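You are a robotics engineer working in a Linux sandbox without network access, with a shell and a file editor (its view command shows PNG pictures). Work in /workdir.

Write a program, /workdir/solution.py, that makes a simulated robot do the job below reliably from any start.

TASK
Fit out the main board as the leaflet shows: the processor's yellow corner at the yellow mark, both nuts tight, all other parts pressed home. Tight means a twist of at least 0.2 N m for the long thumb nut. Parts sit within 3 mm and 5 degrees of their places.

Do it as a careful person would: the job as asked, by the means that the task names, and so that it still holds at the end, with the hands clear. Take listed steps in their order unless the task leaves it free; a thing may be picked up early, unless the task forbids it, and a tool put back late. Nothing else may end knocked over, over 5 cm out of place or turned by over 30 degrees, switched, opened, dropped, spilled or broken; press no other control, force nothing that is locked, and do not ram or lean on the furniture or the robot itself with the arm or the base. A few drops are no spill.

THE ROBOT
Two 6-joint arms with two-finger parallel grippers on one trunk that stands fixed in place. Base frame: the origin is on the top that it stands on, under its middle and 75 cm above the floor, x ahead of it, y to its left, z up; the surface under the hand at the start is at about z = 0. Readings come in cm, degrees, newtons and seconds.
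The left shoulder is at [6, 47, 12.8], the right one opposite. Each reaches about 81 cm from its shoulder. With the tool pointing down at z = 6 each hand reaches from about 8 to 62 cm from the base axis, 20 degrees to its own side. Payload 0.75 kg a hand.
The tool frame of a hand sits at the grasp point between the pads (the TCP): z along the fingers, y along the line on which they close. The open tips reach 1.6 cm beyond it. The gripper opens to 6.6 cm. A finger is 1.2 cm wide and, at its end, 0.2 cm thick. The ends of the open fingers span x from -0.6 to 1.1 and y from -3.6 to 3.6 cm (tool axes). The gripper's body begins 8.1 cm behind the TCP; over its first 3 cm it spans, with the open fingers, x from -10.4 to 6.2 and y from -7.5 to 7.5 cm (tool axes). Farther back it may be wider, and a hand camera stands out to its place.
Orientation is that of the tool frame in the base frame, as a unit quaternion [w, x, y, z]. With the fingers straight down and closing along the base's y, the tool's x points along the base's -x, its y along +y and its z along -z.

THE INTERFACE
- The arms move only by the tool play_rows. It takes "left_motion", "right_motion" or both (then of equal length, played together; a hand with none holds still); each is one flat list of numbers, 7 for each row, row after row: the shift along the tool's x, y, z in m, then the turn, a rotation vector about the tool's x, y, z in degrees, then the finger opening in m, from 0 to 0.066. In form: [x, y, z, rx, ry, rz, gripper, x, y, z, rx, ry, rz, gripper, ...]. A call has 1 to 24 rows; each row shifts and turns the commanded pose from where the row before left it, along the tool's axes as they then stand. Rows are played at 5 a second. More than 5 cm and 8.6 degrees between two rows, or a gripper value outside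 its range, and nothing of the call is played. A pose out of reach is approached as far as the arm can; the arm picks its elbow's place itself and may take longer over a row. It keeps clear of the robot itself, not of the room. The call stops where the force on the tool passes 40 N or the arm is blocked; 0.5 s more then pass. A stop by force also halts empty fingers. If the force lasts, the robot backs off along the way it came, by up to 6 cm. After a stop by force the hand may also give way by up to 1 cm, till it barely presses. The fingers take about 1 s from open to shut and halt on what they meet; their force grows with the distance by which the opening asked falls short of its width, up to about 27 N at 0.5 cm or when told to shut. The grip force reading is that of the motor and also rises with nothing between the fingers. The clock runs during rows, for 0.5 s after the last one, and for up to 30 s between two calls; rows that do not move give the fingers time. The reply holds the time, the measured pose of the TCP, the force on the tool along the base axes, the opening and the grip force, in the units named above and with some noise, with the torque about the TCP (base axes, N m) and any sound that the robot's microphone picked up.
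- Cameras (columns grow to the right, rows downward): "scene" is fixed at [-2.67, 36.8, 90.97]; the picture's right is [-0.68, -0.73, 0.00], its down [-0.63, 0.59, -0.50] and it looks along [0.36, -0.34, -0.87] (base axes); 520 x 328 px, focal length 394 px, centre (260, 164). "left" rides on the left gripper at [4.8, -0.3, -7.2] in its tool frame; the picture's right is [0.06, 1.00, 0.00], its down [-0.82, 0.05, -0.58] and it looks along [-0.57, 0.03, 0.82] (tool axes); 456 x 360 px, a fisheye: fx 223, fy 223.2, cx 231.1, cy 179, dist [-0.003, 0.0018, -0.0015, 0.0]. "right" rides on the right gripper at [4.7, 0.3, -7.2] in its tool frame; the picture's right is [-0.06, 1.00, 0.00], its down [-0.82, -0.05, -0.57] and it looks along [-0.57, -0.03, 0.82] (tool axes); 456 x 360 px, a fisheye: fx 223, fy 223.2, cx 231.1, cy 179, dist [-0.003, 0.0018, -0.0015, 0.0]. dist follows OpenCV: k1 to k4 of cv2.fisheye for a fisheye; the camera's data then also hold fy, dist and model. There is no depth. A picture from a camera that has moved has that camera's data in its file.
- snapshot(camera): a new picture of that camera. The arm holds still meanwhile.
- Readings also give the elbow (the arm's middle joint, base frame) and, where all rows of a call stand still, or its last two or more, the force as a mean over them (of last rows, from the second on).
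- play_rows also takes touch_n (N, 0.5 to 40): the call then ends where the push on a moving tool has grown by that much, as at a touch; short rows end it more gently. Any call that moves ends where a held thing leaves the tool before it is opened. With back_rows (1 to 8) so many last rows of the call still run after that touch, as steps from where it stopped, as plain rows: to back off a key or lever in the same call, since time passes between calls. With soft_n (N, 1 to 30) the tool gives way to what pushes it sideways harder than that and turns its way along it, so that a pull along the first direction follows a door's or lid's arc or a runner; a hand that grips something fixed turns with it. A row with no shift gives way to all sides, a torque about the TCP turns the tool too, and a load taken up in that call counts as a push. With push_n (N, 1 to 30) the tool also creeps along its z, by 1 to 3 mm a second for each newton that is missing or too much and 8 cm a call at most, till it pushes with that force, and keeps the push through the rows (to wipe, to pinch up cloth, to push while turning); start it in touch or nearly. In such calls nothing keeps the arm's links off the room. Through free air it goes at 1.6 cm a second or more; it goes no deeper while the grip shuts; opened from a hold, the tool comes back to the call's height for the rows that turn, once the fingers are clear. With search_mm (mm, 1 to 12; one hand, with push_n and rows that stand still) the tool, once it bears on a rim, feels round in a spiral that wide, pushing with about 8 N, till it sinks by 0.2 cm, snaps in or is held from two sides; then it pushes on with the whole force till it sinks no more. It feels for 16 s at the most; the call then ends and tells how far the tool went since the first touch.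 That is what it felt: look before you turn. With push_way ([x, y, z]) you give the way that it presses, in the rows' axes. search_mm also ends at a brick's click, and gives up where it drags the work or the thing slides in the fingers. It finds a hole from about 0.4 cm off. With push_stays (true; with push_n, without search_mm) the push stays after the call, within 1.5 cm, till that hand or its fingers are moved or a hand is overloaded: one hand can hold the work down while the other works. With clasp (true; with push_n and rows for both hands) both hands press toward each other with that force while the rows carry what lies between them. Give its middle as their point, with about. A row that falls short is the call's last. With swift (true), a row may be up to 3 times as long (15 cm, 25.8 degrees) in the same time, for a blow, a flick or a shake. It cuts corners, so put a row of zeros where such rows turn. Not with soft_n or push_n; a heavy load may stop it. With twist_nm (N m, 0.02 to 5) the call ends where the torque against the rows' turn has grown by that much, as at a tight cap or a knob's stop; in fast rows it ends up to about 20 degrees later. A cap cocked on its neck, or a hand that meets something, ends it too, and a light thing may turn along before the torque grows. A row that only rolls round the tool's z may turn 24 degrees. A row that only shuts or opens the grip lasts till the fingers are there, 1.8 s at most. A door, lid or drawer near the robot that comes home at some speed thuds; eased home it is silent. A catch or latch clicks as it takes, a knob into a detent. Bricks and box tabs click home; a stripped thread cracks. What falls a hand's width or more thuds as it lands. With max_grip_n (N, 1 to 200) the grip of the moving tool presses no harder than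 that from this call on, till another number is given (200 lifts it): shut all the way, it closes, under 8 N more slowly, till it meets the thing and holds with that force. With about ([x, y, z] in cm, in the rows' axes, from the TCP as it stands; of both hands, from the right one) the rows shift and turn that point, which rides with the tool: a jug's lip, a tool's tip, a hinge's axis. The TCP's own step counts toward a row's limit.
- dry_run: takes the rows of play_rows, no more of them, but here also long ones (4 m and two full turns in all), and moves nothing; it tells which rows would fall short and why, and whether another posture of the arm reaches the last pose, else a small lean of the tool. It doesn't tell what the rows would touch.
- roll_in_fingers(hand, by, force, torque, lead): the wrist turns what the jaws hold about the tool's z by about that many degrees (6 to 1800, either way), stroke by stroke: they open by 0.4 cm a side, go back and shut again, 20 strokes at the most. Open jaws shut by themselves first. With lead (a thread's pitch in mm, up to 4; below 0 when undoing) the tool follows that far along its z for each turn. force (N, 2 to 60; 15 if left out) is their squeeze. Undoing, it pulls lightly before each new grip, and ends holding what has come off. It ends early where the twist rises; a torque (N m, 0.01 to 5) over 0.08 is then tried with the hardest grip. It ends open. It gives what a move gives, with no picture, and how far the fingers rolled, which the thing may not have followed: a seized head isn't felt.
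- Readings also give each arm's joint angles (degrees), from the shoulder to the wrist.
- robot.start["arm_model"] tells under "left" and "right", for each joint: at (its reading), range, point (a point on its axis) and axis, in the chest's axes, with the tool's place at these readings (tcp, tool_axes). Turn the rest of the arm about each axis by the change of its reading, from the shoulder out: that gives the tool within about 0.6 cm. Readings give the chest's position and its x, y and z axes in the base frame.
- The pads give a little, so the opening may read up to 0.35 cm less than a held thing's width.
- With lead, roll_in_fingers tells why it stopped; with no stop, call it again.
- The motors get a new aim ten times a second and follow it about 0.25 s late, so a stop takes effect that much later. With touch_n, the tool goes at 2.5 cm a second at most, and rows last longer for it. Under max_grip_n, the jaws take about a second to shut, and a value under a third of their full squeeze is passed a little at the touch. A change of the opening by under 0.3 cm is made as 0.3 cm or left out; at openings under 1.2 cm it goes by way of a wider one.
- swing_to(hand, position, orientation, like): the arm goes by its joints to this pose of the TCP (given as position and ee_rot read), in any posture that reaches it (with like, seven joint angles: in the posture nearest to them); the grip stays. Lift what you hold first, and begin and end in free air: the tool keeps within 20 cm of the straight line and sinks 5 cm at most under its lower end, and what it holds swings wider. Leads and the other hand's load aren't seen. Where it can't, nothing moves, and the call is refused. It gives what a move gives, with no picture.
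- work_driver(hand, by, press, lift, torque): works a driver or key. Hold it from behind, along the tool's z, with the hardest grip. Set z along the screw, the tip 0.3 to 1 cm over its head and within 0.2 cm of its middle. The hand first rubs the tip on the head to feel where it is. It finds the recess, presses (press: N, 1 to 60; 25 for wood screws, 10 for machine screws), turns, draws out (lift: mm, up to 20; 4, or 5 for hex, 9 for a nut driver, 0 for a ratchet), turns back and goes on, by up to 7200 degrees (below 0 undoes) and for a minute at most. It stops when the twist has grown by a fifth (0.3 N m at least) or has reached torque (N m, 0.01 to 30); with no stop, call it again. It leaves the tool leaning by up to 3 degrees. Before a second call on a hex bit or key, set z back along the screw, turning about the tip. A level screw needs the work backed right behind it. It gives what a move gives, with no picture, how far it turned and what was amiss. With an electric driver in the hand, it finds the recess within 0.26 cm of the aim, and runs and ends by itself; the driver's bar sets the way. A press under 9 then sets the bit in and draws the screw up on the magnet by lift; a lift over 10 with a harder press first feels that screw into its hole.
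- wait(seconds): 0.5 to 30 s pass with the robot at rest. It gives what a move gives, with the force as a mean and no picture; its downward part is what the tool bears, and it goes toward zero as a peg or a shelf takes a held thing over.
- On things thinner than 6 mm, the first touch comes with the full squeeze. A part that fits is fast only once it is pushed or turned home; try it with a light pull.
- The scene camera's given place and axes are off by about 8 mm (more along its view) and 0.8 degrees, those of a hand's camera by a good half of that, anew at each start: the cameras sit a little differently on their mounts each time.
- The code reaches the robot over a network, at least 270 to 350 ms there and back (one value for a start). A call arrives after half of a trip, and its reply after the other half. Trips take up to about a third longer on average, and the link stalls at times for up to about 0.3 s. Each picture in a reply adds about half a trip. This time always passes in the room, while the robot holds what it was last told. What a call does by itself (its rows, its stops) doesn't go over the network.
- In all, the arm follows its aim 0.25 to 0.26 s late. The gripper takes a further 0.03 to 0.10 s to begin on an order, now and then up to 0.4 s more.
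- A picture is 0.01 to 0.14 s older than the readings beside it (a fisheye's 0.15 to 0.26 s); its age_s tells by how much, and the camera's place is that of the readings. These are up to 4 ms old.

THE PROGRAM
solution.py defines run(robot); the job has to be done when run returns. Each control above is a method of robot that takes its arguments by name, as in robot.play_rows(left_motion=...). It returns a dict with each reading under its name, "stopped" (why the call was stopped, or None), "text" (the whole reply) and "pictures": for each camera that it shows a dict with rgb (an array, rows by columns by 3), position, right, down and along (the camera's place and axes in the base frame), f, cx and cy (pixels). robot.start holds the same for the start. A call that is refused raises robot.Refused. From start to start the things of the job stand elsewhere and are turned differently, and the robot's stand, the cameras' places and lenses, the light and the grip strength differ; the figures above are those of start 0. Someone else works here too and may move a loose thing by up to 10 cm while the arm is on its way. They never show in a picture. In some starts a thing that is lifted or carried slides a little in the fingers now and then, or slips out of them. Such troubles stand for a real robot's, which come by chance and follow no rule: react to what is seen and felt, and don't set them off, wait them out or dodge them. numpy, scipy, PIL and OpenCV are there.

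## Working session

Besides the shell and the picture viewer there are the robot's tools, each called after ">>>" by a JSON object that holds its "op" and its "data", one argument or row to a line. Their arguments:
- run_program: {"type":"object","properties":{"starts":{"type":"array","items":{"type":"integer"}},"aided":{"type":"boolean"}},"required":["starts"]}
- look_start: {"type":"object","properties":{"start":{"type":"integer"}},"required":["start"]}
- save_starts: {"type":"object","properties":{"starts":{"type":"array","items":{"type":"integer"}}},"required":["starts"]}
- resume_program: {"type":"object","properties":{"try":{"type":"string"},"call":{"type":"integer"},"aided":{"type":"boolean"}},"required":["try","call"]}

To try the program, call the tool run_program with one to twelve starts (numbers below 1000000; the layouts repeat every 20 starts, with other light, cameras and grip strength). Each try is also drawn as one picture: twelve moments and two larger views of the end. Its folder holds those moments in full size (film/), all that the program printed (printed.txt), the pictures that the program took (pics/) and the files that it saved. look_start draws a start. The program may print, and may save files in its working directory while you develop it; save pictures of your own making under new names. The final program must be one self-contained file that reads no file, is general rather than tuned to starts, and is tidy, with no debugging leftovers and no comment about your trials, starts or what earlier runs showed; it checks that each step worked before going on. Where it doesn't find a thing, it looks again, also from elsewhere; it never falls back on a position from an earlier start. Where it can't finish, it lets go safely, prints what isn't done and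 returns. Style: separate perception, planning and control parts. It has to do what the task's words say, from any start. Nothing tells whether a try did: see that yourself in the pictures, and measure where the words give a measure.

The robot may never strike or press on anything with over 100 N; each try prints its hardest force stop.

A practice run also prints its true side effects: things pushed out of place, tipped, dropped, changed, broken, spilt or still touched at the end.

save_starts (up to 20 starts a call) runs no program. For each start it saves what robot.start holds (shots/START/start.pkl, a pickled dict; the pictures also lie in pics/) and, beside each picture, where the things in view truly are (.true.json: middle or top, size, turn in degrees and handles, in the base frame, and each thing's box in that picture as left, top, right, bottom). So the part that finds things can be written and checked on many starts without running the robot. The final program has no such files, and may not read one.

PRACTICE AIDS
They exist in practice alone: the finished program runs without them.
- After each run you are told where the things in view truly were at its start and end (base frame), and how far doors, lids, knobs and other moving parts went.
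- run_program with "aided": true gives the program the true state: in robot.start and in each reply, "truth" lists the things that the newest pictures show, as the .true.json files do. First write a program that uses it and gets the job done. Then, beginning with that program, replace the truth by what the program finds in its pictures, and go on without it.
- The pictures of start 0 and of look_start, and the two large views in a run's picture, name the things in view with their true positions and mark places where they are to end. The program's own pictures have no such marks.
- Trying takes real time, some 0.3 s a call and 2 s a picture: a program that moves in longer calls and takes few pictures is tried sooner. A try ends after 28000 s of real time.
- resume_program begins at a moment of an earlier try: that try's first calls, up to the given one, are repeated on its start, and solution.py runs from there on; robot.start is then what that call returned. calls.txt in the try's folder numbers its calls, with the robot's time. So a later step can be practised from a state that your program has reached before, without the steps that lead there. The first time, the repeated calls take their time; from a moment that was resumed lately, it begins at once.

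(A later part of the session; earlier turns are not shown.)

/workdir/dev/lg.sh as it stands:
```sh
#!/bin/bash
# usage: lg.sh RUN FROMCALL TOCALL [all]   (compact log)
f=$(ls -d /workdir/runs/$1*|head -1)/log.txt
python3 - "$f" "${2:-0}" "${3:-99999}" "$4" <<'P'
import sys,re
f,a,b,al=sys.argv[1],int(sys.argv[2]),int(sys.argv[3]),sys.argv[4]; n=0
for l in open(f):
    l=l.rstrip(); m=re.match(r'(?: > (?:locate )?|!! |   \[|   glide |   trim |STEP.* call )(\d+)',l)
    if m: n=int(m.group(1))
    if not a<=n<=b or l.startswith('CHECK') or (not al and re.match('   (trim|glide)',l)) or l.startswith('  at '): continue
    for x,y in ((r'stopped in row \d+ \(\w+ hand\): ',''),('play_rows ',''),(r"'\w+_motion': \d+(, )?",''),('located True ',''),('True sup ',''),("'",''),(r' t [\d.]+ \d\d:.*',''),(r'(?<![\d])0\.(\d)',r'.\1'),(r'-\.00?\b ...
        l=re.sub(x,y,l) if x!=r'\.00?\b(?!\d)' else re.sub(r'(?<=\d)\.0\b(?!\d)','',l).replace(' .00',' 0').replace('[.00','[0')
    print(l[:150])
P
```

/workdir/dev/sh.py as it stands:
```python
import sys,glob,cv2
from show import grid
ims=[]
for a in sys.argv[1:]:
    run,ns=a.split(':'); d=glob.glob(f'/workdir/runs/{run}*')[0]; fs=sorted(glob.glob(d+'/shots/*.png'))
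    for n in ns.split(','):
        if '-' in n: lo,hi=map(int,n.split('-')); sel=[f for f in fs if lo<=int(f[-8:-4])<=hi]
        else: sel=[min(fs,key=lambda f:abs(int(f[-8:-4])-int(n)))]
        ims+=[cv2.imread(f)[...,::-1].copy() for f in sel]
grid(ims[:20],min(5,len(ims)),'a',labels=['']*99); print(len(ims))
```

```bash
cd /workdir; dev/lg.sh 027_start0 325 385 | head -40; tail -12 runs/027_start10/log.txt | cut -c1-150;  dev/lg.sh 027_start10 36 62 all | head -40
```

```text
STEP 8 second yellow plug call 325
 > locate 325 [-15.449 1.983 1.383]
 find 2 views (array([-15.47, 2. , 1.4 ]), array([-1., -0., 0.]), np.False_, T[-.07 0 0] yaw 77/-79 tilt 90/90)
 find 4 views (array([-15.46, 1.99, 1.4 ]), array([-1., -0., 0.]), np.False_, T[-.06 -.01 0] yaw 77/-27 tilt 90/90)
 > 333 pick l w1.7 t30 c3.1
 confirm False False [0 0 0 | .0 .0 .0] T[-.06 -.01 0] yaw 77/153 tilt 90/90
!! 336 second yellow plug: is not where it should be
 > locate 336 [-15.465 1.989 1.396]
 find 2 views None
 find 4 views None
 find 22 views None
 find 22 views None
 find 22 views None
 find 22 views None
 find 22 views None
 find 22 views None
 find 22 views None
!! 383 second yellow plug: is not to be found
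 > locate 383 [-15.451 2.002 1.407]
 find 2 views None
 find 4 views None
 find 22 views None
 find 22 views None
 find 22 views None
 find 22 views None
 find 22 views None
 find 22 views None
 find 22 views None
    try: f(robot)
         ~^^^^^^^
  File "solution.py", line 7, in run
    for s in SIDES: W.park(s)
                    ~~~~~~^^^
  File "/workdir/src/q_worker.py", line 51, in park
    self.swing(side, self.rests[side])
    ~~~~~~~~~~^^^^^^^^^^^^^^^^^^^^^^^^
  File "/workdir/src/q_worker.py", line 47, in swing
    raise Trouble("the arm was stopped on its way")
eng.Trouble: the arm was stopped on its way

STEP 0 processor call 42
 > 42 pick r w3.8 t2 c1.9
 confirm ok noloc [-.03 .01 0 | .7 .7 -.3] T[.01 -.04 -.06] yaw -90/-0 tilt 0/1
 glide 45 err [.10 .08 .14 | .1 -.2 .1] F [.8, .5, 5]
 glide 46 err [.13 .12 .11 | .1 -.3 .2] F [1.9, 1.9, 5.6]
 glide 47 err [.02 .03 .06 | .1 .4 -.2] F [1.1, .8, 3.5]
 closed [.02 .03 .06 | .1 .4 -.2] then [-.02 .03 -.03 | .1 -.1 0]
 [49] the held thing left the tool; SYNC
!! 49 processor: the hand was stopped
 > locate 49 [ -3.77 -19.4 3. ]
 find 2 views (array([ -3.81, -19.4 , 1.84]), array([.01, .02, 1. ]), np.True_, T[-.01 0 -.06] yaw -90/0 tilt 0/1)
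 > 53 pick r w3.8 t1 c1.9
 confirm ok [.01 .01 -.02 | -.3 .8 -.1] T[0 .01 -.08] yaw -90/-0 tilt 0/1
 glide 57 err [.05 .21 .14 | .3 -.4 .2] F [1.3, 1.9, 4.6]
 glide 58 err [.09 .01 .09 | -.1 -.1 -.1] F [2.4, 2.8, 4.9]
 glide 59 err [0 -.04 -.01 | .0 -.2 -.2] F [1.1, .2, 4.1]
 closed [0 -.04 -.01 | .0 -.2 -.2] then [0 .01 -.04 | 0 0 0]
 glide 61 err [.08 .16 .26 | .2 .0 .1] F [.7, -.4, -8.2]
 held1 True m .78 .83 [.06 -.01 0 | -.2 -1.9 -.2] w 3.67 T[.01 -.04 -.05] yaw -90/0 tilt 0/2
 > 62 seat r w3.8 t2 c1
 held1 True m .95 1.06 [-.01 -.01 0 | -.2 -1.3 -.1] w 3.67 T[.08 -.03 -.09] yaw -90/0 tilt 2/1
```

```bash
cd /workdir; dev/lg.sh 027_start115 60 80 all | head -24; dev/lg.sh 027_start116 340 356 | head; dev/lg.sh 027_start12 675 690 | head; cd dev; python3 sh.py 027_start0:330-340 027_start10:44-62 027_start115:64-72
```

```text
 glide 61 err [-.03 -.02 .15 | .2 -.3 .1] F [.9, 2.5, -5.9]
 confirm ok [-.05 .06 -.15 | -.5 .3 -.3] T[.03 .01 -.03] yaw -90/-0 tilt 0/1
STEP 1 beeper call 62
 > 62 pick l w1.4 t42lo c11
 confirm True False [0 -.02 -.03 | .2 -.2 .4] T[.02 -.01 -.04] yaw -66/113 tilt 90/90
 glide 66 err [.03 -.04 .05 | .3 .1 .1] F [2.1, -1.5, 4.4]
 glide 67 err [-.04 -.11 0 | -.2 .1 -.1] F [1.3, -1.5, 4]
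 glide 68 err [-.04 -.07 .03 | -.2 0 -.1] F [1.9, -2.8, 3.8]
 closed [-.04 -.07 .03 | -.2 0 -.1] then [-.02 .10 -.14 | .1 .1 -.1]
 [70] the held thing left the tool; SYNC
!! 70 beeper: the hand was stopped
 > locate 70 [ 6.957 19.906 3. ]
 find 2 views (array([ 6.99, 20.34, 1.49]), array([ .5 , .86, -0. ]), np.True_, T[-.01 .04 -.01] yaw -63/117 tilt 90/90)
 > 74 NO MOVE
!! 74 beeper: there is no way to its seat
 > locate 74 [ 6.987 20.342 1.487]
 find 2 views (array([ 7.02, 20.31, 1.45]), array([.41, .91, 0. ]), np.True_, T[.02 .01 -.05] yaw -63/118 tilt 90/90)
 > 78 NO MOVE
!! 78 beeper: there is no way to its seat
 > locate 78 [ 7.019 20.313 1.445]
 find 2 views (array([ 6.99, 20.4 , 1.52]), array([.5 , .87, .01]), np.False_, T[-.01 .10 .02] yaw -63/115 tilt 90/90)
 find 4 views (array([ 7.01, 20.33, 1.48]), array([ .45, .89, -0. ]), np.False_, T[.01 .03 -.02] yaw -63/116 tilt 90/90)
 wr< [.01 .03 1.06 | .2 .5 .2]
 wr> [.03 0 .42 | -.1 .6 -.1]
 bore 11 to [0 .02 .32 | -.1 .2 -.2]
 [346] heard: snap
 bore 17 to [-.03 0 -.02 | 0 .4 -.2] True
STEP 6 white plug call 348
 > 348 NO MOVE
!! 348 white plug: there is no way to its seat
 > locate 348 [-26.892 -5.921 .567]
 find 2 views (array([-26.84, -5.88, .64]), array([-1. , 0. , .01]), np.True_, T-)
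 wr< [-.13 .08 .59 | -1.2 -2.3 .2]
 wr> [-.05 -.04 .18 | -.2 -.4 .2]
 [678] heard: snap
 bore 12 to [-.06 -.03 -.04 | -.2 -.4 0] True
STEP 16 green card call 680
 > 680 NO MOVE
!! 680 green card: there is no way to its seat
 > locate 680 [ 1.817 37.208 .696]
 find 2 views (array([ 1.93, 37.19, .68]), array([.08, 1. , .02]), np.True_, T[.03 -.01 -.02] yaw 180/180 tilt 90/89)
 > 686 NO MOVE
5
```

View /workdir/v/a.png

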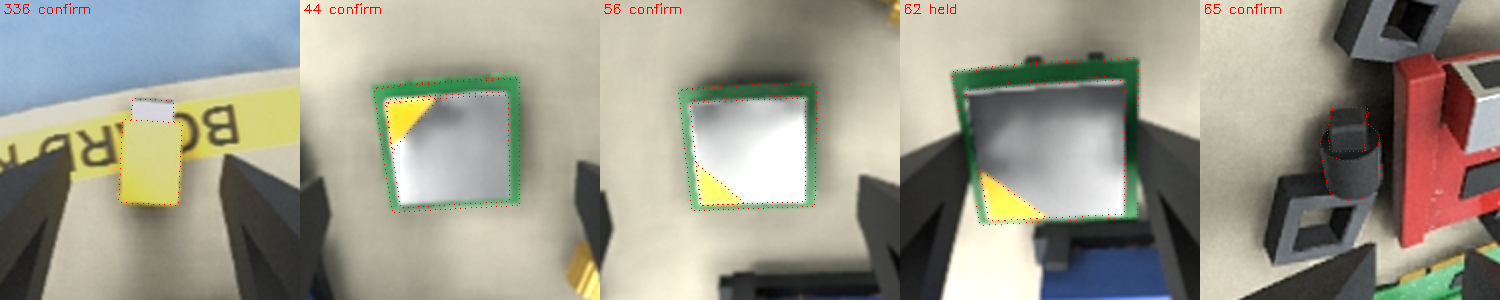

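View /workdir/runs/027_start12/film.png

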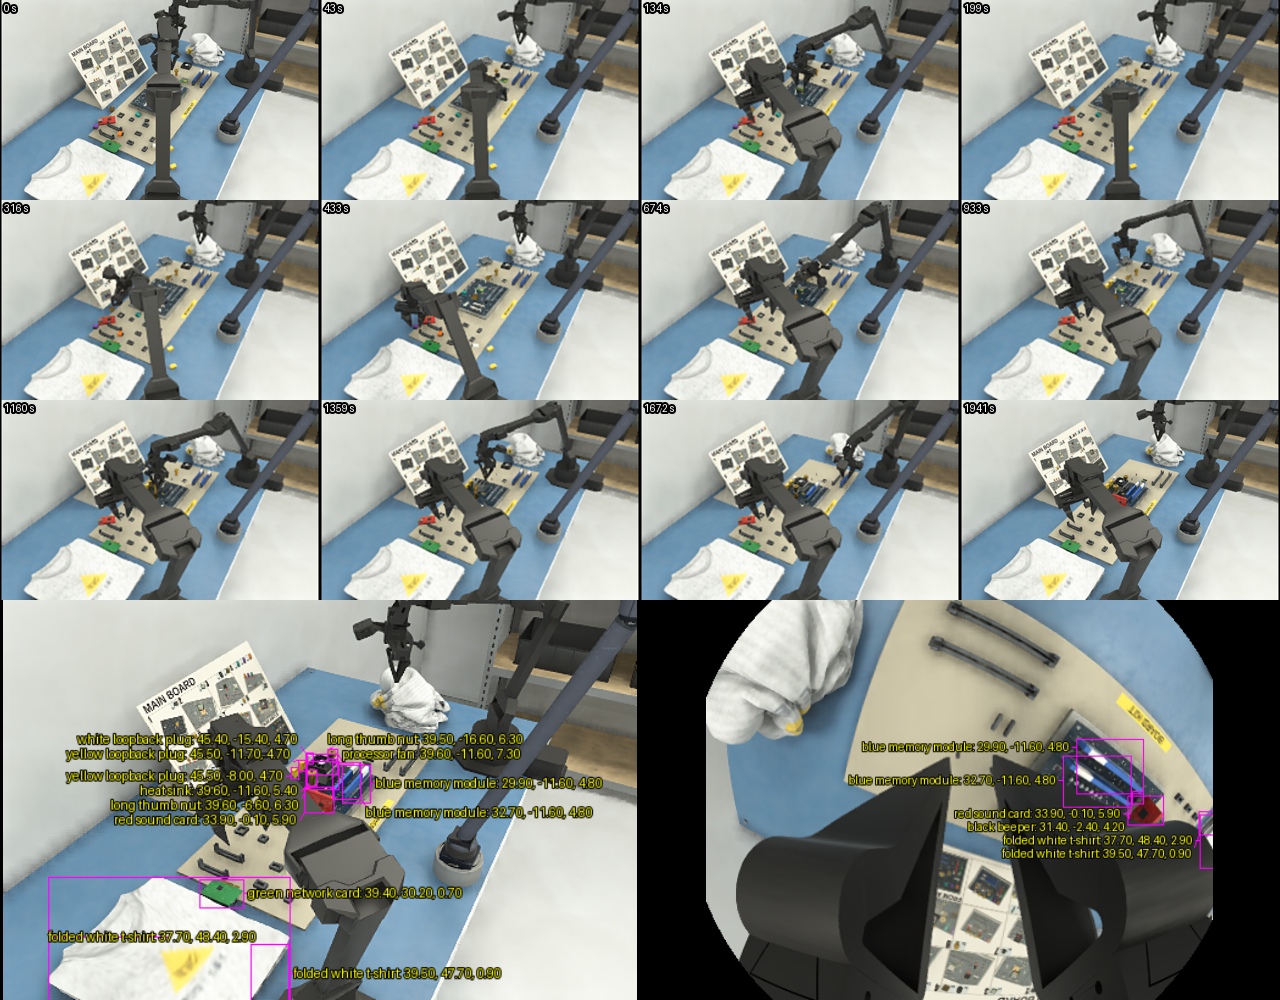

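```bash
cd /workdir; dev/lg.sh 027_start10 73 215 | cut -c1-110 | head -100
```

```text
 confirm ok [-.14 .03 -.36 | .0 .9 1] T[.04 .02 -.04] yaw -90/1 tilt 0/1
STEP 1 beeper call 75
 > 75 pick l w1.4 t48lo c3.9
 confirm ok [0 -.01 0 | -.2 -1 0] T[.04 -.03 -.01] yaw -29/-29 tilt 90/90
 closed [.05 -.10 -.03 | -.2 -.1 .3] then [-.02 .04 -.07 | .1 .1 .1]
 held1 False m 1.35 1.56 [-.21 .10 .19 | -.3 6.8 .6] w 1.26 T[-.01 .09 -.11] yaw -27/-27 tilt 91/90
 > 84 inspect
 fingers .66 n 88 [-.01 .05 .21 | 0 .2 -.3]
 held2 True m .96 1.04 [-.17 .01 .02 | .9 5.8 .9] w 1.26 T[.05 .04 -.16] yaw 93/96 tilt 104/99
 > 88 seat l w1.4 t39 c1
 held1 True m .69 .94 [.07 .01 .04 | -.1 .0 .1] w 1.26 T[0 -.07 -.01] yaw 87/90 tilt 7/0
 wr< [-.03 .02 1.05 | -.1 .2 0]
 wr> [.03 .06 .41 | 0 .3 .4]
 bore 11 to [-.05 -.13 .35 | -.8 .3 .4]
 bore 17 to [-.05 -.12 .33 | -.4 .2 .6]
 bore 23 to [-.06 -.11 .33 | -.7 .2 .3]
 held1 False m .61 .93 [.26 -.09 -.49 | .4 -3.5 -1.4] w 1.26 T[-.13 .01 -.18] yaw 86/90 tilt 3/1
!! 101 beeper: did not go into its socket
 held1 True m .75 .87 [-.01 0 -.01 | .0 .0 0] w 1.26 T[-.01 .01 -.14] yaw 86/108 tilt 3/1
 > 103 inspect
 fingers .57 n 109 [0 -.01 .25 | .1 -.1 -.2]
 held2 True m 1.14 1.26 [-.13 -.01 .06 | -.4 3.8 -.3] w 1.26 T[.09 -.16 -.22] yaw 37/31 tilt 90/84
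 > 107 seat l w1.4 t35 c1.8
 held1 True m .74 .90 [.04 0 .03 | .0 .1 .0] w 1.26 T[-.04 -.05 -.17] yaw 68/90 tilt 7/0
 wr< [-.01 .03 1.06 | .3 .5 .8]
 wr> [-.17 -.09 .52 | -.1 .5 0]
 bore 11 to [-.18 -.24 .44 | 0 .3 .4]
 bore 17 to [-.19 -.26 .43 | -.4 .3 .1]
 bore 23 to [-.16 -.06 .47 | -.7 .4 -.2]
 held1 True m .87 .94 [.04 -.01 .02 | .1 .2 -.1] w 1.26 T[-.16 -.16 -.24] yaw 68/90 tilt 14/1
 wr< [-.04 .02 .78 | .4 .2 6.4]
 wr> [-.10 .06 .50 | .1 .6 6.4]
 bore 11 to [-.32 -.35 .31 | -.5 0 6]
 bore 17 to [-.57 -.43 .18 | -.6 .3 5.4]
 bore 23 to [.17 .39 .19 | .1 .0 5.8]
 held1 True m .85 1.24 [-.05 0 0 | .0 -.6 .0] w 1.26 T[-.31 -.37 -.52] yaw 78/96 tilt 39/1
 wr< [-.04 .03 1.03 | -.1 .7 -5.6]
 wr> [-.38 .23 .16 | .5 .7 -6.3]
 bore 11 to [-.22 .17 .11 | .4 .4 -5.8]
 bore 17 to [.33 .09 .02 | .4 .0 -5.4]
 bore 23 to [.36 .05 -.18 | .2 -.1 -5.2]
 held1 False m .64 1.26 [.89 0 -.58 | .4 -43.9 .1] w 1.26 T[-.41 -.33 -.63] yaw 69/84 tilt 46/0
!! 141 beeper: did not go into its socket
 held1 False m .51 1.02 [.47 .01 0 | .6 -36.5 2.1] w 1.26 T[-.47 -.39 -.65] yaw 69/49 tilt 46/1
 > 143 inspect
 fingers .55 n 147 [.06 .03 .12 | .2 -.2 .2]
 held2 True m .47 .94 [.79 -.01 -.46 | .5 -41.3 -.1] w 1.26 T[.02 -.26 -.13] yaw 57/51 tilt 78/79
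 > 147 stage l w1.4 t13lo c4.6 @6,22 up[1, -.3, .0]
 held1 True m 1.43 1.57 [.02 .03 -.03 | 0 -1.7 -.2] w 1.26 T[-.01 -.13 -.29] yaw -5/-9 tilt 94/91
 confirm ok [.06 .14 .14 | 3.2 11.5 1.6] T[.07 .01 -.01] yaw -14/-14 tilt 90/90
 > 156 pick l w1.4 t46lo c3.2
 confirm ok [-.02 -.01 -.02 | -.4 -1.2 -.2] T[.06 0 -.04] yaw -14/166 tilt 90/90
 closed [-.12 .03 .03 | .0 .2 .1] then [0 0 -.05 | 0 .0 .0]
 held1 False m 1.39 1.69 [-.15 .05 .24 | .1 10.1 .2] w 1.26 T[-.01 .02 -.10] yaw -12/166 tilt 90/90
 > 165 inspect
 fingers .67 n 182 [-.04 -.02 .20 | .0 .2 0]
 held2 True m 1.03 1.11 noloc [-.09 .03 .05 | .7 1.5 1] w 1.26 T[.08 .02 -.09] yaw 25/-161 tilt 130/129
 > 169 seat l w1.4 t44 c1.2
 held1 False m .91 1.25 [.29 .01 -.29 | 0 -3.5 .0] w 1.26 T[.05 .10 -.27] yaw 84/-90 tilt 2/0
 > 173 inspect
 fingers .44 n 55 [.07 .01 .04 | .0 0 .0]
 held2 True m 1.11 1.25 [-.03 -.03 -.27 | -.4 -2.2 -1] w 1.26 T[-.08 .16 .04] yaw 51/-134 tilt 96/96
 > 177 seat l w1.4 t46 c1.4
 held1 False m .48 1.10 [.44 .02 -.32 | .4 -5.7 .7] w 1.26 T[-.03 .23 .01] yaw 84/-90 tilt 1/0
 > 180 inspect
 fingers .71 n 152 [.06 .06 .12 | .1 -.2 .1]
 held2 True m .39 1.27 [.12 -.01 .39 | -.7 3.2 -.2] w 1.26 T[.03 -.07 -.07] yaw 22/-160 tilt 85/85
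 > 184 seat l w1.4 t43 c1.2
 held1 True m .86 1.08 [.01 .03 -.01 | -.3 .2 .4] w 1.26 T[-.01 0 -.24] yaw 84/-91 tilt 3/0
 wr< [.03 .03 .86 | .0 -.1 .2]
 wr> [-.11 .12 .50 | .0 .3 -.1]
 bore 11 to [.06 -.07 .46 | -.7 -.2 .3]
 bore 17 to [.05 -.05 .47 | -.5 .0 .7]
 bore 23 to [0 -.07 .43 | -.5 -.2 .3]
 held1 True m 1.00 1.17 [.13 -.02 .05 | .1 .0 -.3] w 1.26 T[-.07 -.18 -.45] yaw 86/-90 tilt 11/0
 wr< [.07 -.02 1.37 | -.7 .5 6.1]
 wr> [-.23 -.10 .41 | .2 .3 6.3]
 bore 11 to [-.07 -.18 .42 | -.4 -.1 6.3]
 bore 17 to [-.09 -.17 .44 | -.6 -.3 6.1]
 bore 23 to [-.08 -.16 .43 | -.7 -.4 5.9]
 held1 False m .76 1.09 [.21 .02 -.51 | -.2 -15.4 .5] w 1.26 T[-.06 -.35 -.28] yaw 92/-84 tilt 16/1
!! 208 beeper: did not go into its socket
 held1 False m .87 1.31 [.23 -.01 -.54 | .3 -15.1 0] w 1.26 T[-.02 -.32 -.24] yaw 92/-66 tilt 16/1
 > 210 inspect
 fingers .49 n 63 [.01 -.09 .26 | 0 -.1 .0]
 held2 True m .11 1.11 [-.14 -.01 -1.33 | .2 28.7 .1] w 1.26 T[-.48 .90 -.14] yaw 83/174 tilt 107/62
 > 214 stage l w1.4 t14 c2.6 @6,24 up[.0, .0, 1]
 held1 False m .63 1.67 [-.39 .01 .25 | .1 -44.7 .4] w 1.26 T[-.26 -.41 .79] yaw 72/-90 tilt 45/0
```

```bash
cd /workdir; wc -l src/*.py dev/*.py | head -80; ls runs | tail -12
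```

```text
   186 src/a_geometry.py
   208 src/b_models.py
    95 src/c_kinematics.py
   174 src/d_camera.py
   248 src/e_calibration.py
   122 src/f_scene.py
   377 src/g_finding.py
   137 src/h_tracking.py
   113 src/j_room.py
   108 src/k_grasps.py
   182 src/l_plan.py
   116 src/p_arm.py
   167 src/q_worker.py
   133 src/r_skills.py
   170 src/s_fitting.py
    80 src/t_job.py
    70 dev/ba.py
   106 dev/base.py
    41 dev/boardfit.py
    62 dev/cal.py
     7 dev/census.py
     6 dev/ed.py
    71 dev/eng.py
    28 dev/exp1.py
    26 dev/fing.py
    35 dev/fix.py
    19 dev/fix2.py
     3 dev/fix3.py
     7 dev/fl.py
    17 dev/fr.py
    19 dev/fr2.py
     8 dev/full.py
   125 dev/h.py
    39 dev/kfit.py
    26 dev/kfit2.py
    13 dev/mk.py
   299 dev/p1.py
    12 dev/p2.py
   290 dev/p3.py
     5 dev/p4.py
    51 dev/parts.py
    67 dev/ph.py
    10 dev/pick_shots.py
    19 dev/redo.py
    10 dev/sh.py
     5 dev/sheet.py
    20 dev/show.py
     8 dev/st.py
    13 dev/sum.py
    66 dev/survey5.py
     6 dev/t1.py
     9 dev/t10.py
    17 dev/t11.py
     8 dev/t12.py
    17 dev/t2.py
    13 dev/t20.py
    10 dev/t21.py
    22 dev/t22.py
     7 dev/t23.py
    19 dev/t24.py
     8 dev/t25.py
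    11 dev/t26.py
     9 dev/t3.py
    16 dev/t30.py
    14 dev/t31.py
    22 dev/t32.py
    11 dev/t33.py
    15 dev/t34.py
     4 dev/t34s.py
    15 dev/t35.py
     5 dev/t35s.py
    10 dev/t36.py
    11 dev/t37.py
    15 dev/t38.py
     9 dev/t38s.py
    11 dev/t4.py
    13 dev/t40.py
    13 dev/t41.py
    17 dev/t42.py
     3 dev/t5.py
025_start114
025_start115
025_start116
025_start117
026_start0
026_start7
027_start0
027_start10
027_start115
027_start116
027_start12
027_start4
```

```bash
cd /workdir; cat src/b_models.py
```

```text
# ======================================================================================
# Models. The world frame is the kit's: its origin lies on the table under the middle of
# the board, x runs toward the leaflet, y toward the card slots, z up.
# ======================================================================================

MAT_TOP, BOARD_TOP = 0.8, 3.0

TABLE, MAT, LAMINATE = (122, 160, 195), (200, 194, 175), (68, 84, 98)
SLATE, STEEL, IVORY, GOLD = (140, 154, 167), (205, 209, 211), (222, 220, 210), (205, 172, 80)
GREY, BLACK, WHITE, SILVER = (105, 110, 114), (66, 68, 69), (240, 240, 238), (180, 185, 187)
YELLOW, BRASS, BRONZE, BORE, ORANGE = (248, 215, 72), (205, 168, 75), (185, 148, 66), (110, 85, 35), (245, 145, 65)
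RED, GREEN, TEAL, BLUE, PURPLE = (208, 80, 75), (75, 158, 95), (64, 183, 179), (92, 136, 215), (150, 103, 205)


def board_pieces():
    z = BOARD_TOP
    pieces = [box(0, 0, 19.0, 24.4, z - 0.16, z, LAMINATE), box(0, 0, 20.4, 25.8, MAT_TOP, 2.0, (160, 163, 160))]
    for y in (10.48, 7.27, 4.06):
        pieces += frame(6.65, y, 2.2, 1.2, 0.25, z, z + 0.76, SLATE)
    for y in (-0.77, -4.48, -8.19):
        pieces += frame(8.14, y, 1.03, 1.8, 0.25, z, z + 0.76, STEEL)
    pieces += frame(0.44, 4.04, 2.0, 2.0, 0.24, z, z + 0.76, SLATE) + frame(-5.98, 4.74, 1.4, 1.4, 0.24, z, z + 0.76, SLATE)
    for y in (10.47, 7.46):
        pieces += frame(-3.48, y, 5.7, 0.82, 0.3, z, z + 0.7, IVORY)
    for x in (-4.68, -7.48):
        pieces += frame(x, -4.49, 0.8, 13.6, 0.26, z, z + 0.7, SLATE)
    pieces += [box(2.25, -4.49, 4.82, 4.82, z, z + 0.38, (75, 75, 78)), box(2.25, -4.49, 3.22, 3.22, z, z + 0.39, GOLD)]
    for a, b in itertools.product((-1, 1), repeat=2):
        pieces += [box(2.25 + 2.24 * a, -4.49 + 1.8 * b, 0.36, 1.23, z + 0.38, z + 0.68, STEEL),
                   box(2.25 + 1.8 * a, -4.49 + 2.24 * b, 1.23, 0.36, z + 0.38, z + 0.68, STEEL)]
    for y in (0.51, -9.49):
        pieces += [disc(2.25, y, 1.2, z, z + 0.9, (190, 192, 196)), disc(2.25, y, 0.57, z, z + 2.4, (200, 200, 205))]
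    pieces += [box(2.44, 9.26, 1.16, 3.26, z, z + 0.01, WHITE),
               prism([(-0.98, -1.06), (-0.98, -2.43), (0.39, -1.06)], z, z + 0.01, YELLOW)]
    for y in -1.2 - 1.1 * np.arange(7):
        pieces += [disc(-2.36, y, 0.66, z, z + 0.76, (50, 55, 70), 10), disc(-2.36, y, 0.66, z + 0.76, z + 0.78, (200, 205, 230), 10)]
    return pieces


def mat_pieces():
    z = MAT_TOP
    pieces = [box(-1.5, 0, 32, 74, 0, z, MAT), box(-15.95, 0, 1.85, 15, z, z + 0.01, (228, 218, 107))]
    holders = [(-11, y, 1.55, 2.3) for y in (20, 26, 32)] + [(-4, y, 2.7, 1.7) for y in (20, 26, 32)]
    for x, y, length, width in holders + [(3.5, 20, 1.9, 1.9), (9.5, 20, 2.5, 2.5)]:
        pieces += frame(x, y, length, width, 0.49, z, z + 0.86, GREY)
    for y in (28, 33.5):
        pieces += frame(7, y, 7.5, 1.3, 0.51, z, z + 0.7, GREY)
        pieces += [box(7 + 3.4 * a, y + 0.3 * b, 0.78, 0.38, z, z + 2.05, GREY) for a in (-1, 1) for b in (-1, 1)]
    for x in (-9.5, -14.1):
        pieces += frame(x, -25, 1.2, 13.9, 0.45, z, z + 0.7, BLACK)
        pieces += [box(x + 0.58 * a, -25 + 6.13 * b, 0.4, 0.8, z, z + 2.17, BLACK) for a in (-1, 1) for b in (-1, 1)]
    pieces += [box(-3.9, -19.5, 2.4, 2.4, z, z + 0.8, GREY)]
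    return pieces + [disc(2.5, y, 0.5, z, z + 1.15, GREY) for y in (-17.5, -22.7)]


KIT = Solid(board_pieces() + mat_pieces(), 0.3)
STANDS = Solid([disc(3, 0, 15, 0, 8, BLACK), disc(3, 0, 7, 0, 60, BLACK)] + [disc(6, y, 20, 0, 16, BLACK) for y in (-47, 47)], 100)
GROUND = [(Solid([box(0, 0, 200, 300, -1, 0, TABLE)], 1000), np.eye(4))]

# The hand, in the tool's frame. A finger's sections are z, then x from and to, then y from and to, counted from the opening.
TIP = np.array([0.35, 0, 1.58])
CAMERA_PLACE = np.array([4.8, 0, -7.2])
WIDEST = 6.6
FINGER = np.array([(1.58, -0.16, 0.86, 0.02, 0.2), (-3.0, -1.9, 1.72, 0.39, 2.07), (-4.2, -2.5, 2.6, 0.48, 2.5),
                   (-5.4, -2.9, 2.8, 0.56, 2.7), (-7.7, -2.3, 2.2, 0.6, 2.7)])
HAND_BODY = [box(0, 0, 5.2, 14.8, -10.0, -7.7, BLACK), box(-0.9, -0.2, 5.4, 4.4, -13.5, -10.0, BLACK),
             disc(0, 0, 7.6, -22.0, -13.5, BLACK, 8),
             Piece(*[[(5.7, y, -7.4), (6.5, y, -8.8), (5.2, y, -9.7), (4.3, y, -8.3)] for y in (-1.0, 1.0)], BLACK),
             Piece(*[[(-10.6, y, -9.6), (-11.8, y, -12.0), (-7.6, y, -14.0), (-3.6, y, -13.6), (-3.6, y, -11.6)]
                     for y in (-2.3, 2.3)], BLACK)]


def finger_pieces(opening, sections=FINGER):
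    rings = [[[(x, s * (opening / 2 + y), z) for x, y in ((x0, y0), (x1, y0), (x1, y1), (x0, y1))]
              for z, x0, x1, y0, y1 in sections] for s in (-1, 1)]
    return [Piece(a, b, (45, 45, 47)) for finger in rings for a, b in zip(finger, finger[1:])]


@dataclass(eq=False)
class Kind:
    """A kind of part. Its origin is the middle of its underside, and seated its axes are the kit's.

    grips: where fingers can pinch it, as middle, closing axis and width. turns: how many ways round it fits.
    entry: how far above its seat it first meets its socket. tell: the colour that gives it away.
    forces: the pushes to try till it snaps home. packed: the places in the kit that are made for it."""
    solid: Solid
    tell: tuple
    grips: list
    turns: int
    entry: float
    forces: tuple = (11, 17, 23)
    packed: list = field(default_factory=list)

    def symmetries(self):
        return np.array([pose(turn(Z, 360 * k / self.turns)) for k in range(self.turns)])

    def middle(self):
        return (self.solid.low + self.solid.high) / 2

    def askew(self, A, B):
        """The angle between two of its poses, whichever way round it is counted."""
        return min(angle(inv(A) @ B @ S) for S in self.symmetries())

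    def snaps(self):
        return len(self.forces) > 1

    def rolls(self):
        return self.solid.pieces[0].round

    def rests(self):
        """The poses in which it stands firmly on level ground at z = 0, with its middle over the origin."""
        rests = []
        for *down, offset in ConvexHull(self.solid.corners).equations:
            R = between(down, -Z) if down[2] < 0.999 else turn(X, 180)
            if all(M[2, :3] @ S[:3, :3] @ R[2] < 0.995 for M in rests for S in self.symmetries()) and self.firmness(R) > 0.11:
                rests.append(pose(R, [*(-R @ self.middle())[:2], -offset]))
        return rests

    def firmness(self, R):
        """The slope at which it tips over when it stands turned by R."""
        volumes = [ConvexHull(piece.corners).volume for piece in self.solid.pieces]
        corners = (self.solid.corners - np.average(self.solid.centres, 0, volumes)) @ R.T
        base = cv2.convexHull(corners[corners[:, 2] < corners[:, 2].min() + 0.02, :2].astype(np.float32))
        return cv2.pointPolygonTest(base, (0, 0), True) / -corners[:, 2].min()


def module(colour):
    pieces = [box(0, 0, 2.18, 1.32, 0.7, 2.3, colour), box(0, 0, 1.6, 0.58, 0, 0.7, BLACK)]
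    return Kind(Solid(pieces), colour, [((0, 0, 1.55), X, 2.18), ((0, 0, 1.55), Y, 1.32), ((0, 0, 1.15), Z, 2.3)], 2, 0.7)


def plug(colour):
    pieces = [box(0, 0, 1.13, 1.7, 0.68, 3.05, colour), box(0, 0, 0.46, 1.22, 0, 0.68, SILVER)]
    return Kind(Solid(pieces), colour, [((0, 0, 2.0), X, 1.13), ((0, 0, 2.0), Y, 1.7), ((0, 0, 1.52), Z, 3.05)], 2, 0.7)


def card(colour):
    pieces = [box(0, 0, 7.6, 0.15, 0.59, 4.6, colour), box(0, 0, 7.6, 0.78, 4.6, 5.4, colour), box(0, 0, 5.0, 0.15, 0, 0.59, GOLD),
              box(2.9, -0.66, 1.8, 1.18, 2.65, 4.37, SILVER), box(-1.2, -0.12, 1.6, 0.1, 1.77, 3.37, BLACK),
              box(-0.94, 0.12, 1.0, 0.1, 1.7, 2.7, BLACK)]
    grips = [((x, 0, 4.9), Y, 0.78) for x in (-2.8, -1.4, 0, 2.8)] + [((x, 0, 2.7), Z, 5.4) for x in (-1.8, 0, 1.8)]
    grips += [((x, 0, 3.0), Z, 4.81) for x in (-3.25, 3.25)] + [((2.9, -0.65, 3.5), X, 1.8)]
    return Kind(Solid(pieces, 0.2), colour, grips, 1, 0.6, (12, 18, 24), [(7, y, 1.0) for y in (28, 33.5)])


def processor():
    corner = prism([(-1.56, 1.56), (-1.56, 0.21), (-0.21, 1.56)], 0.17, 0.51, YELLOW)
    pieces = [box(0, 0, 3.8, 3.8, 0, 0.17, GREEN), box(0, 0, 3.14, 3.14, 0.17, 0.5, SILVER), corner]
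    return Kind(Solid(pieces), GREEN, [((0, 0, 0.1), axis, 3.8) for axis in (X, Y)], 1, 0.3, (), [(-3.9, -19.5, 1.6)])


def beeper():
    pieces = [disc(0, 0, 1.38, 0.68, 2.08, BLACK, 24), box(0, 0, 0.8, 0.8, 0, 0.68, BLACK), disc(0, 0, 0.24, 2.0, 2.085, SLATE, 10)]
    return Kind(Solid(pieces, 0.1), BLACK, [((0, 0, 1.45), turn(Z, a) @ X, 1.38) for a in range(0, 90, 15)], 4, 0.7)


def cooler():
    pieces = [box(0, 0, 2.4, 2.4, 0.7, 1.0, BRONZE), box(0, 0, 1.4, 1.4, 0, 0.7, BLACK), box(0, 0, 2.3, 2.3, 1.0, 2.02, BORE)]
    pieces += [box(x, y, 0.26, 0.26, 1.0, 2.08, BRONZE) for x, y in itertools.product(np.linspace(-1.07, 1.07, 6), repeat=2)]
    return Kind(Solid(pieces), BRONZE, [((0, 0, 1.4), X, 2.4), ((0, 0, 1.04), Z, 2.08)], 4, 0.7)


def heat_sink():
    pieces = frame(0, 0, 6.03, 6.03, 0.28, 2.65, 2.97, STEEL) + [box(0, 0, 5.9, 5.7, 0.4, 2.65, GREY), box(0, 0, 1.8, 12, 0, 0.4, STEEL)]
    pieces += [box(0, 0, 6.03, 6.03, 0, 0.4, STEEL)] + [box(0, y, 6.03, 0.16, 0.4, 2.65, STEEL) for y in (-2.935, 2.935)]
    pieces += [disc(0, y, 0.7, 0, 0.41, GREY, 10) for y in (-5, 5)]
    return Kind(Solid(pieces, 0.25), SILVER, [((0, 0, 1.8), axis, 6.03) for axis in (X, Y)], 2, 1.5, (5,))


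def nut():
    pieces = [disc(0, 0, 2.4, 2.6, 3.7, BRASS, 24), disc(0, 0, 1.37, 0, 2.6, BRASS, 24), disc(0, 0, 0.6, -0.001, 3.701, (60, 45, 20), 10)]
    return Kind(Solid(pieces), BRASS, [((0, 0, 3.15), X, 2.4), ((0, 0, 1.5), X, 1.37)], 24, 1.0, (), [(2.5, y, 0.8) for y in (-17.5, -22.7)])


def fan():
    pieces = [box(0, 0, 5.4, 5.4, 0, 1.48, BLACK), disc(0, 0, 1.6, 0.1, 1.49, WHITE)]
    return Kind(Solid(pieces, 0.2), BLACK, [((0, 0, 0.85), X, 5.4)], 4, 0.4)


def memory():
    pieces = [box(0, 0, 0.72, 13.25, 0.65, 3.3, BLUE), box(0, 0, 0.15, 13.0, 0, 0.65, GOLD), box(0, -4.21, 0.74, 3.04, 1.8, 3.31, WHITE)]
    grips = [((0, y, 2.5), X, 0.72) for y in (-3, 0, 3)] + [((0, y, 1.65), Z, 3.3) for y in (-3, 0, 3)]
    return Kind(Solid(pieces, 0.3), BLUE, grips, 1, 0.65, (14, 21, 28), [(x, -25, 1.0) for x in (-9.5, -14.1)])


PROCESSOR, BEEPER, SINK, NUT, MEMORY, YELLOW_PLUG = processor(), beeper(), heat_sink(), nut(), memory(), plug(YELLOW)

# The leaflet's steps in their order: name, kind and seat.
STEPS = [
    ("processor", PROCESSOR, (2.25, -4.49, 3.39)),
    ("beeper", BEEPER, (-5.98, 4.74, 3.06)),
    ("chipset cooler", cooler(), (0.44, 4.04, 3.06)),
    ("teal module", module(TEAL), (6.65, 4.06, 3.06)),
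    ("purple module", module(PURPLE), (6.65, 7.27, 3.06)),
    ("orange module", module(ORANGE), (6.65, 10.48, 3.06)),
    ("white plug", plug(WHITE), (8.14, -8.19, 3.06)),
    ("first yellow plug", YELLOW_PLUG, (8.14, -4.48, 3.06)),
    ("second yellow plug", YELLOW_PLUG, (8.14, -0.77, 3.06)),
    ("heat sink", SINK, (2.25, -4.49, 3.9)),
    ("first nut", NUT, (2.25, 0.51, 4.4)),
    ("second nut", NUT, (2.25, -9.49, 4.4)),
    ("fan", fan(), (2.25, -4.49, 6.5)),
    ("first memory module", MEMORY, (-4.68, -4.49, 3.06)),
    ("second memory module", MEMORY, (-7.48, -4.49, 3.06)),
    ("red card", card(RED), (-3.48, 7.46, 3.15)),
    ("green card", card(GREEN), (-3.48, 10.47, 3.15)),
]
```

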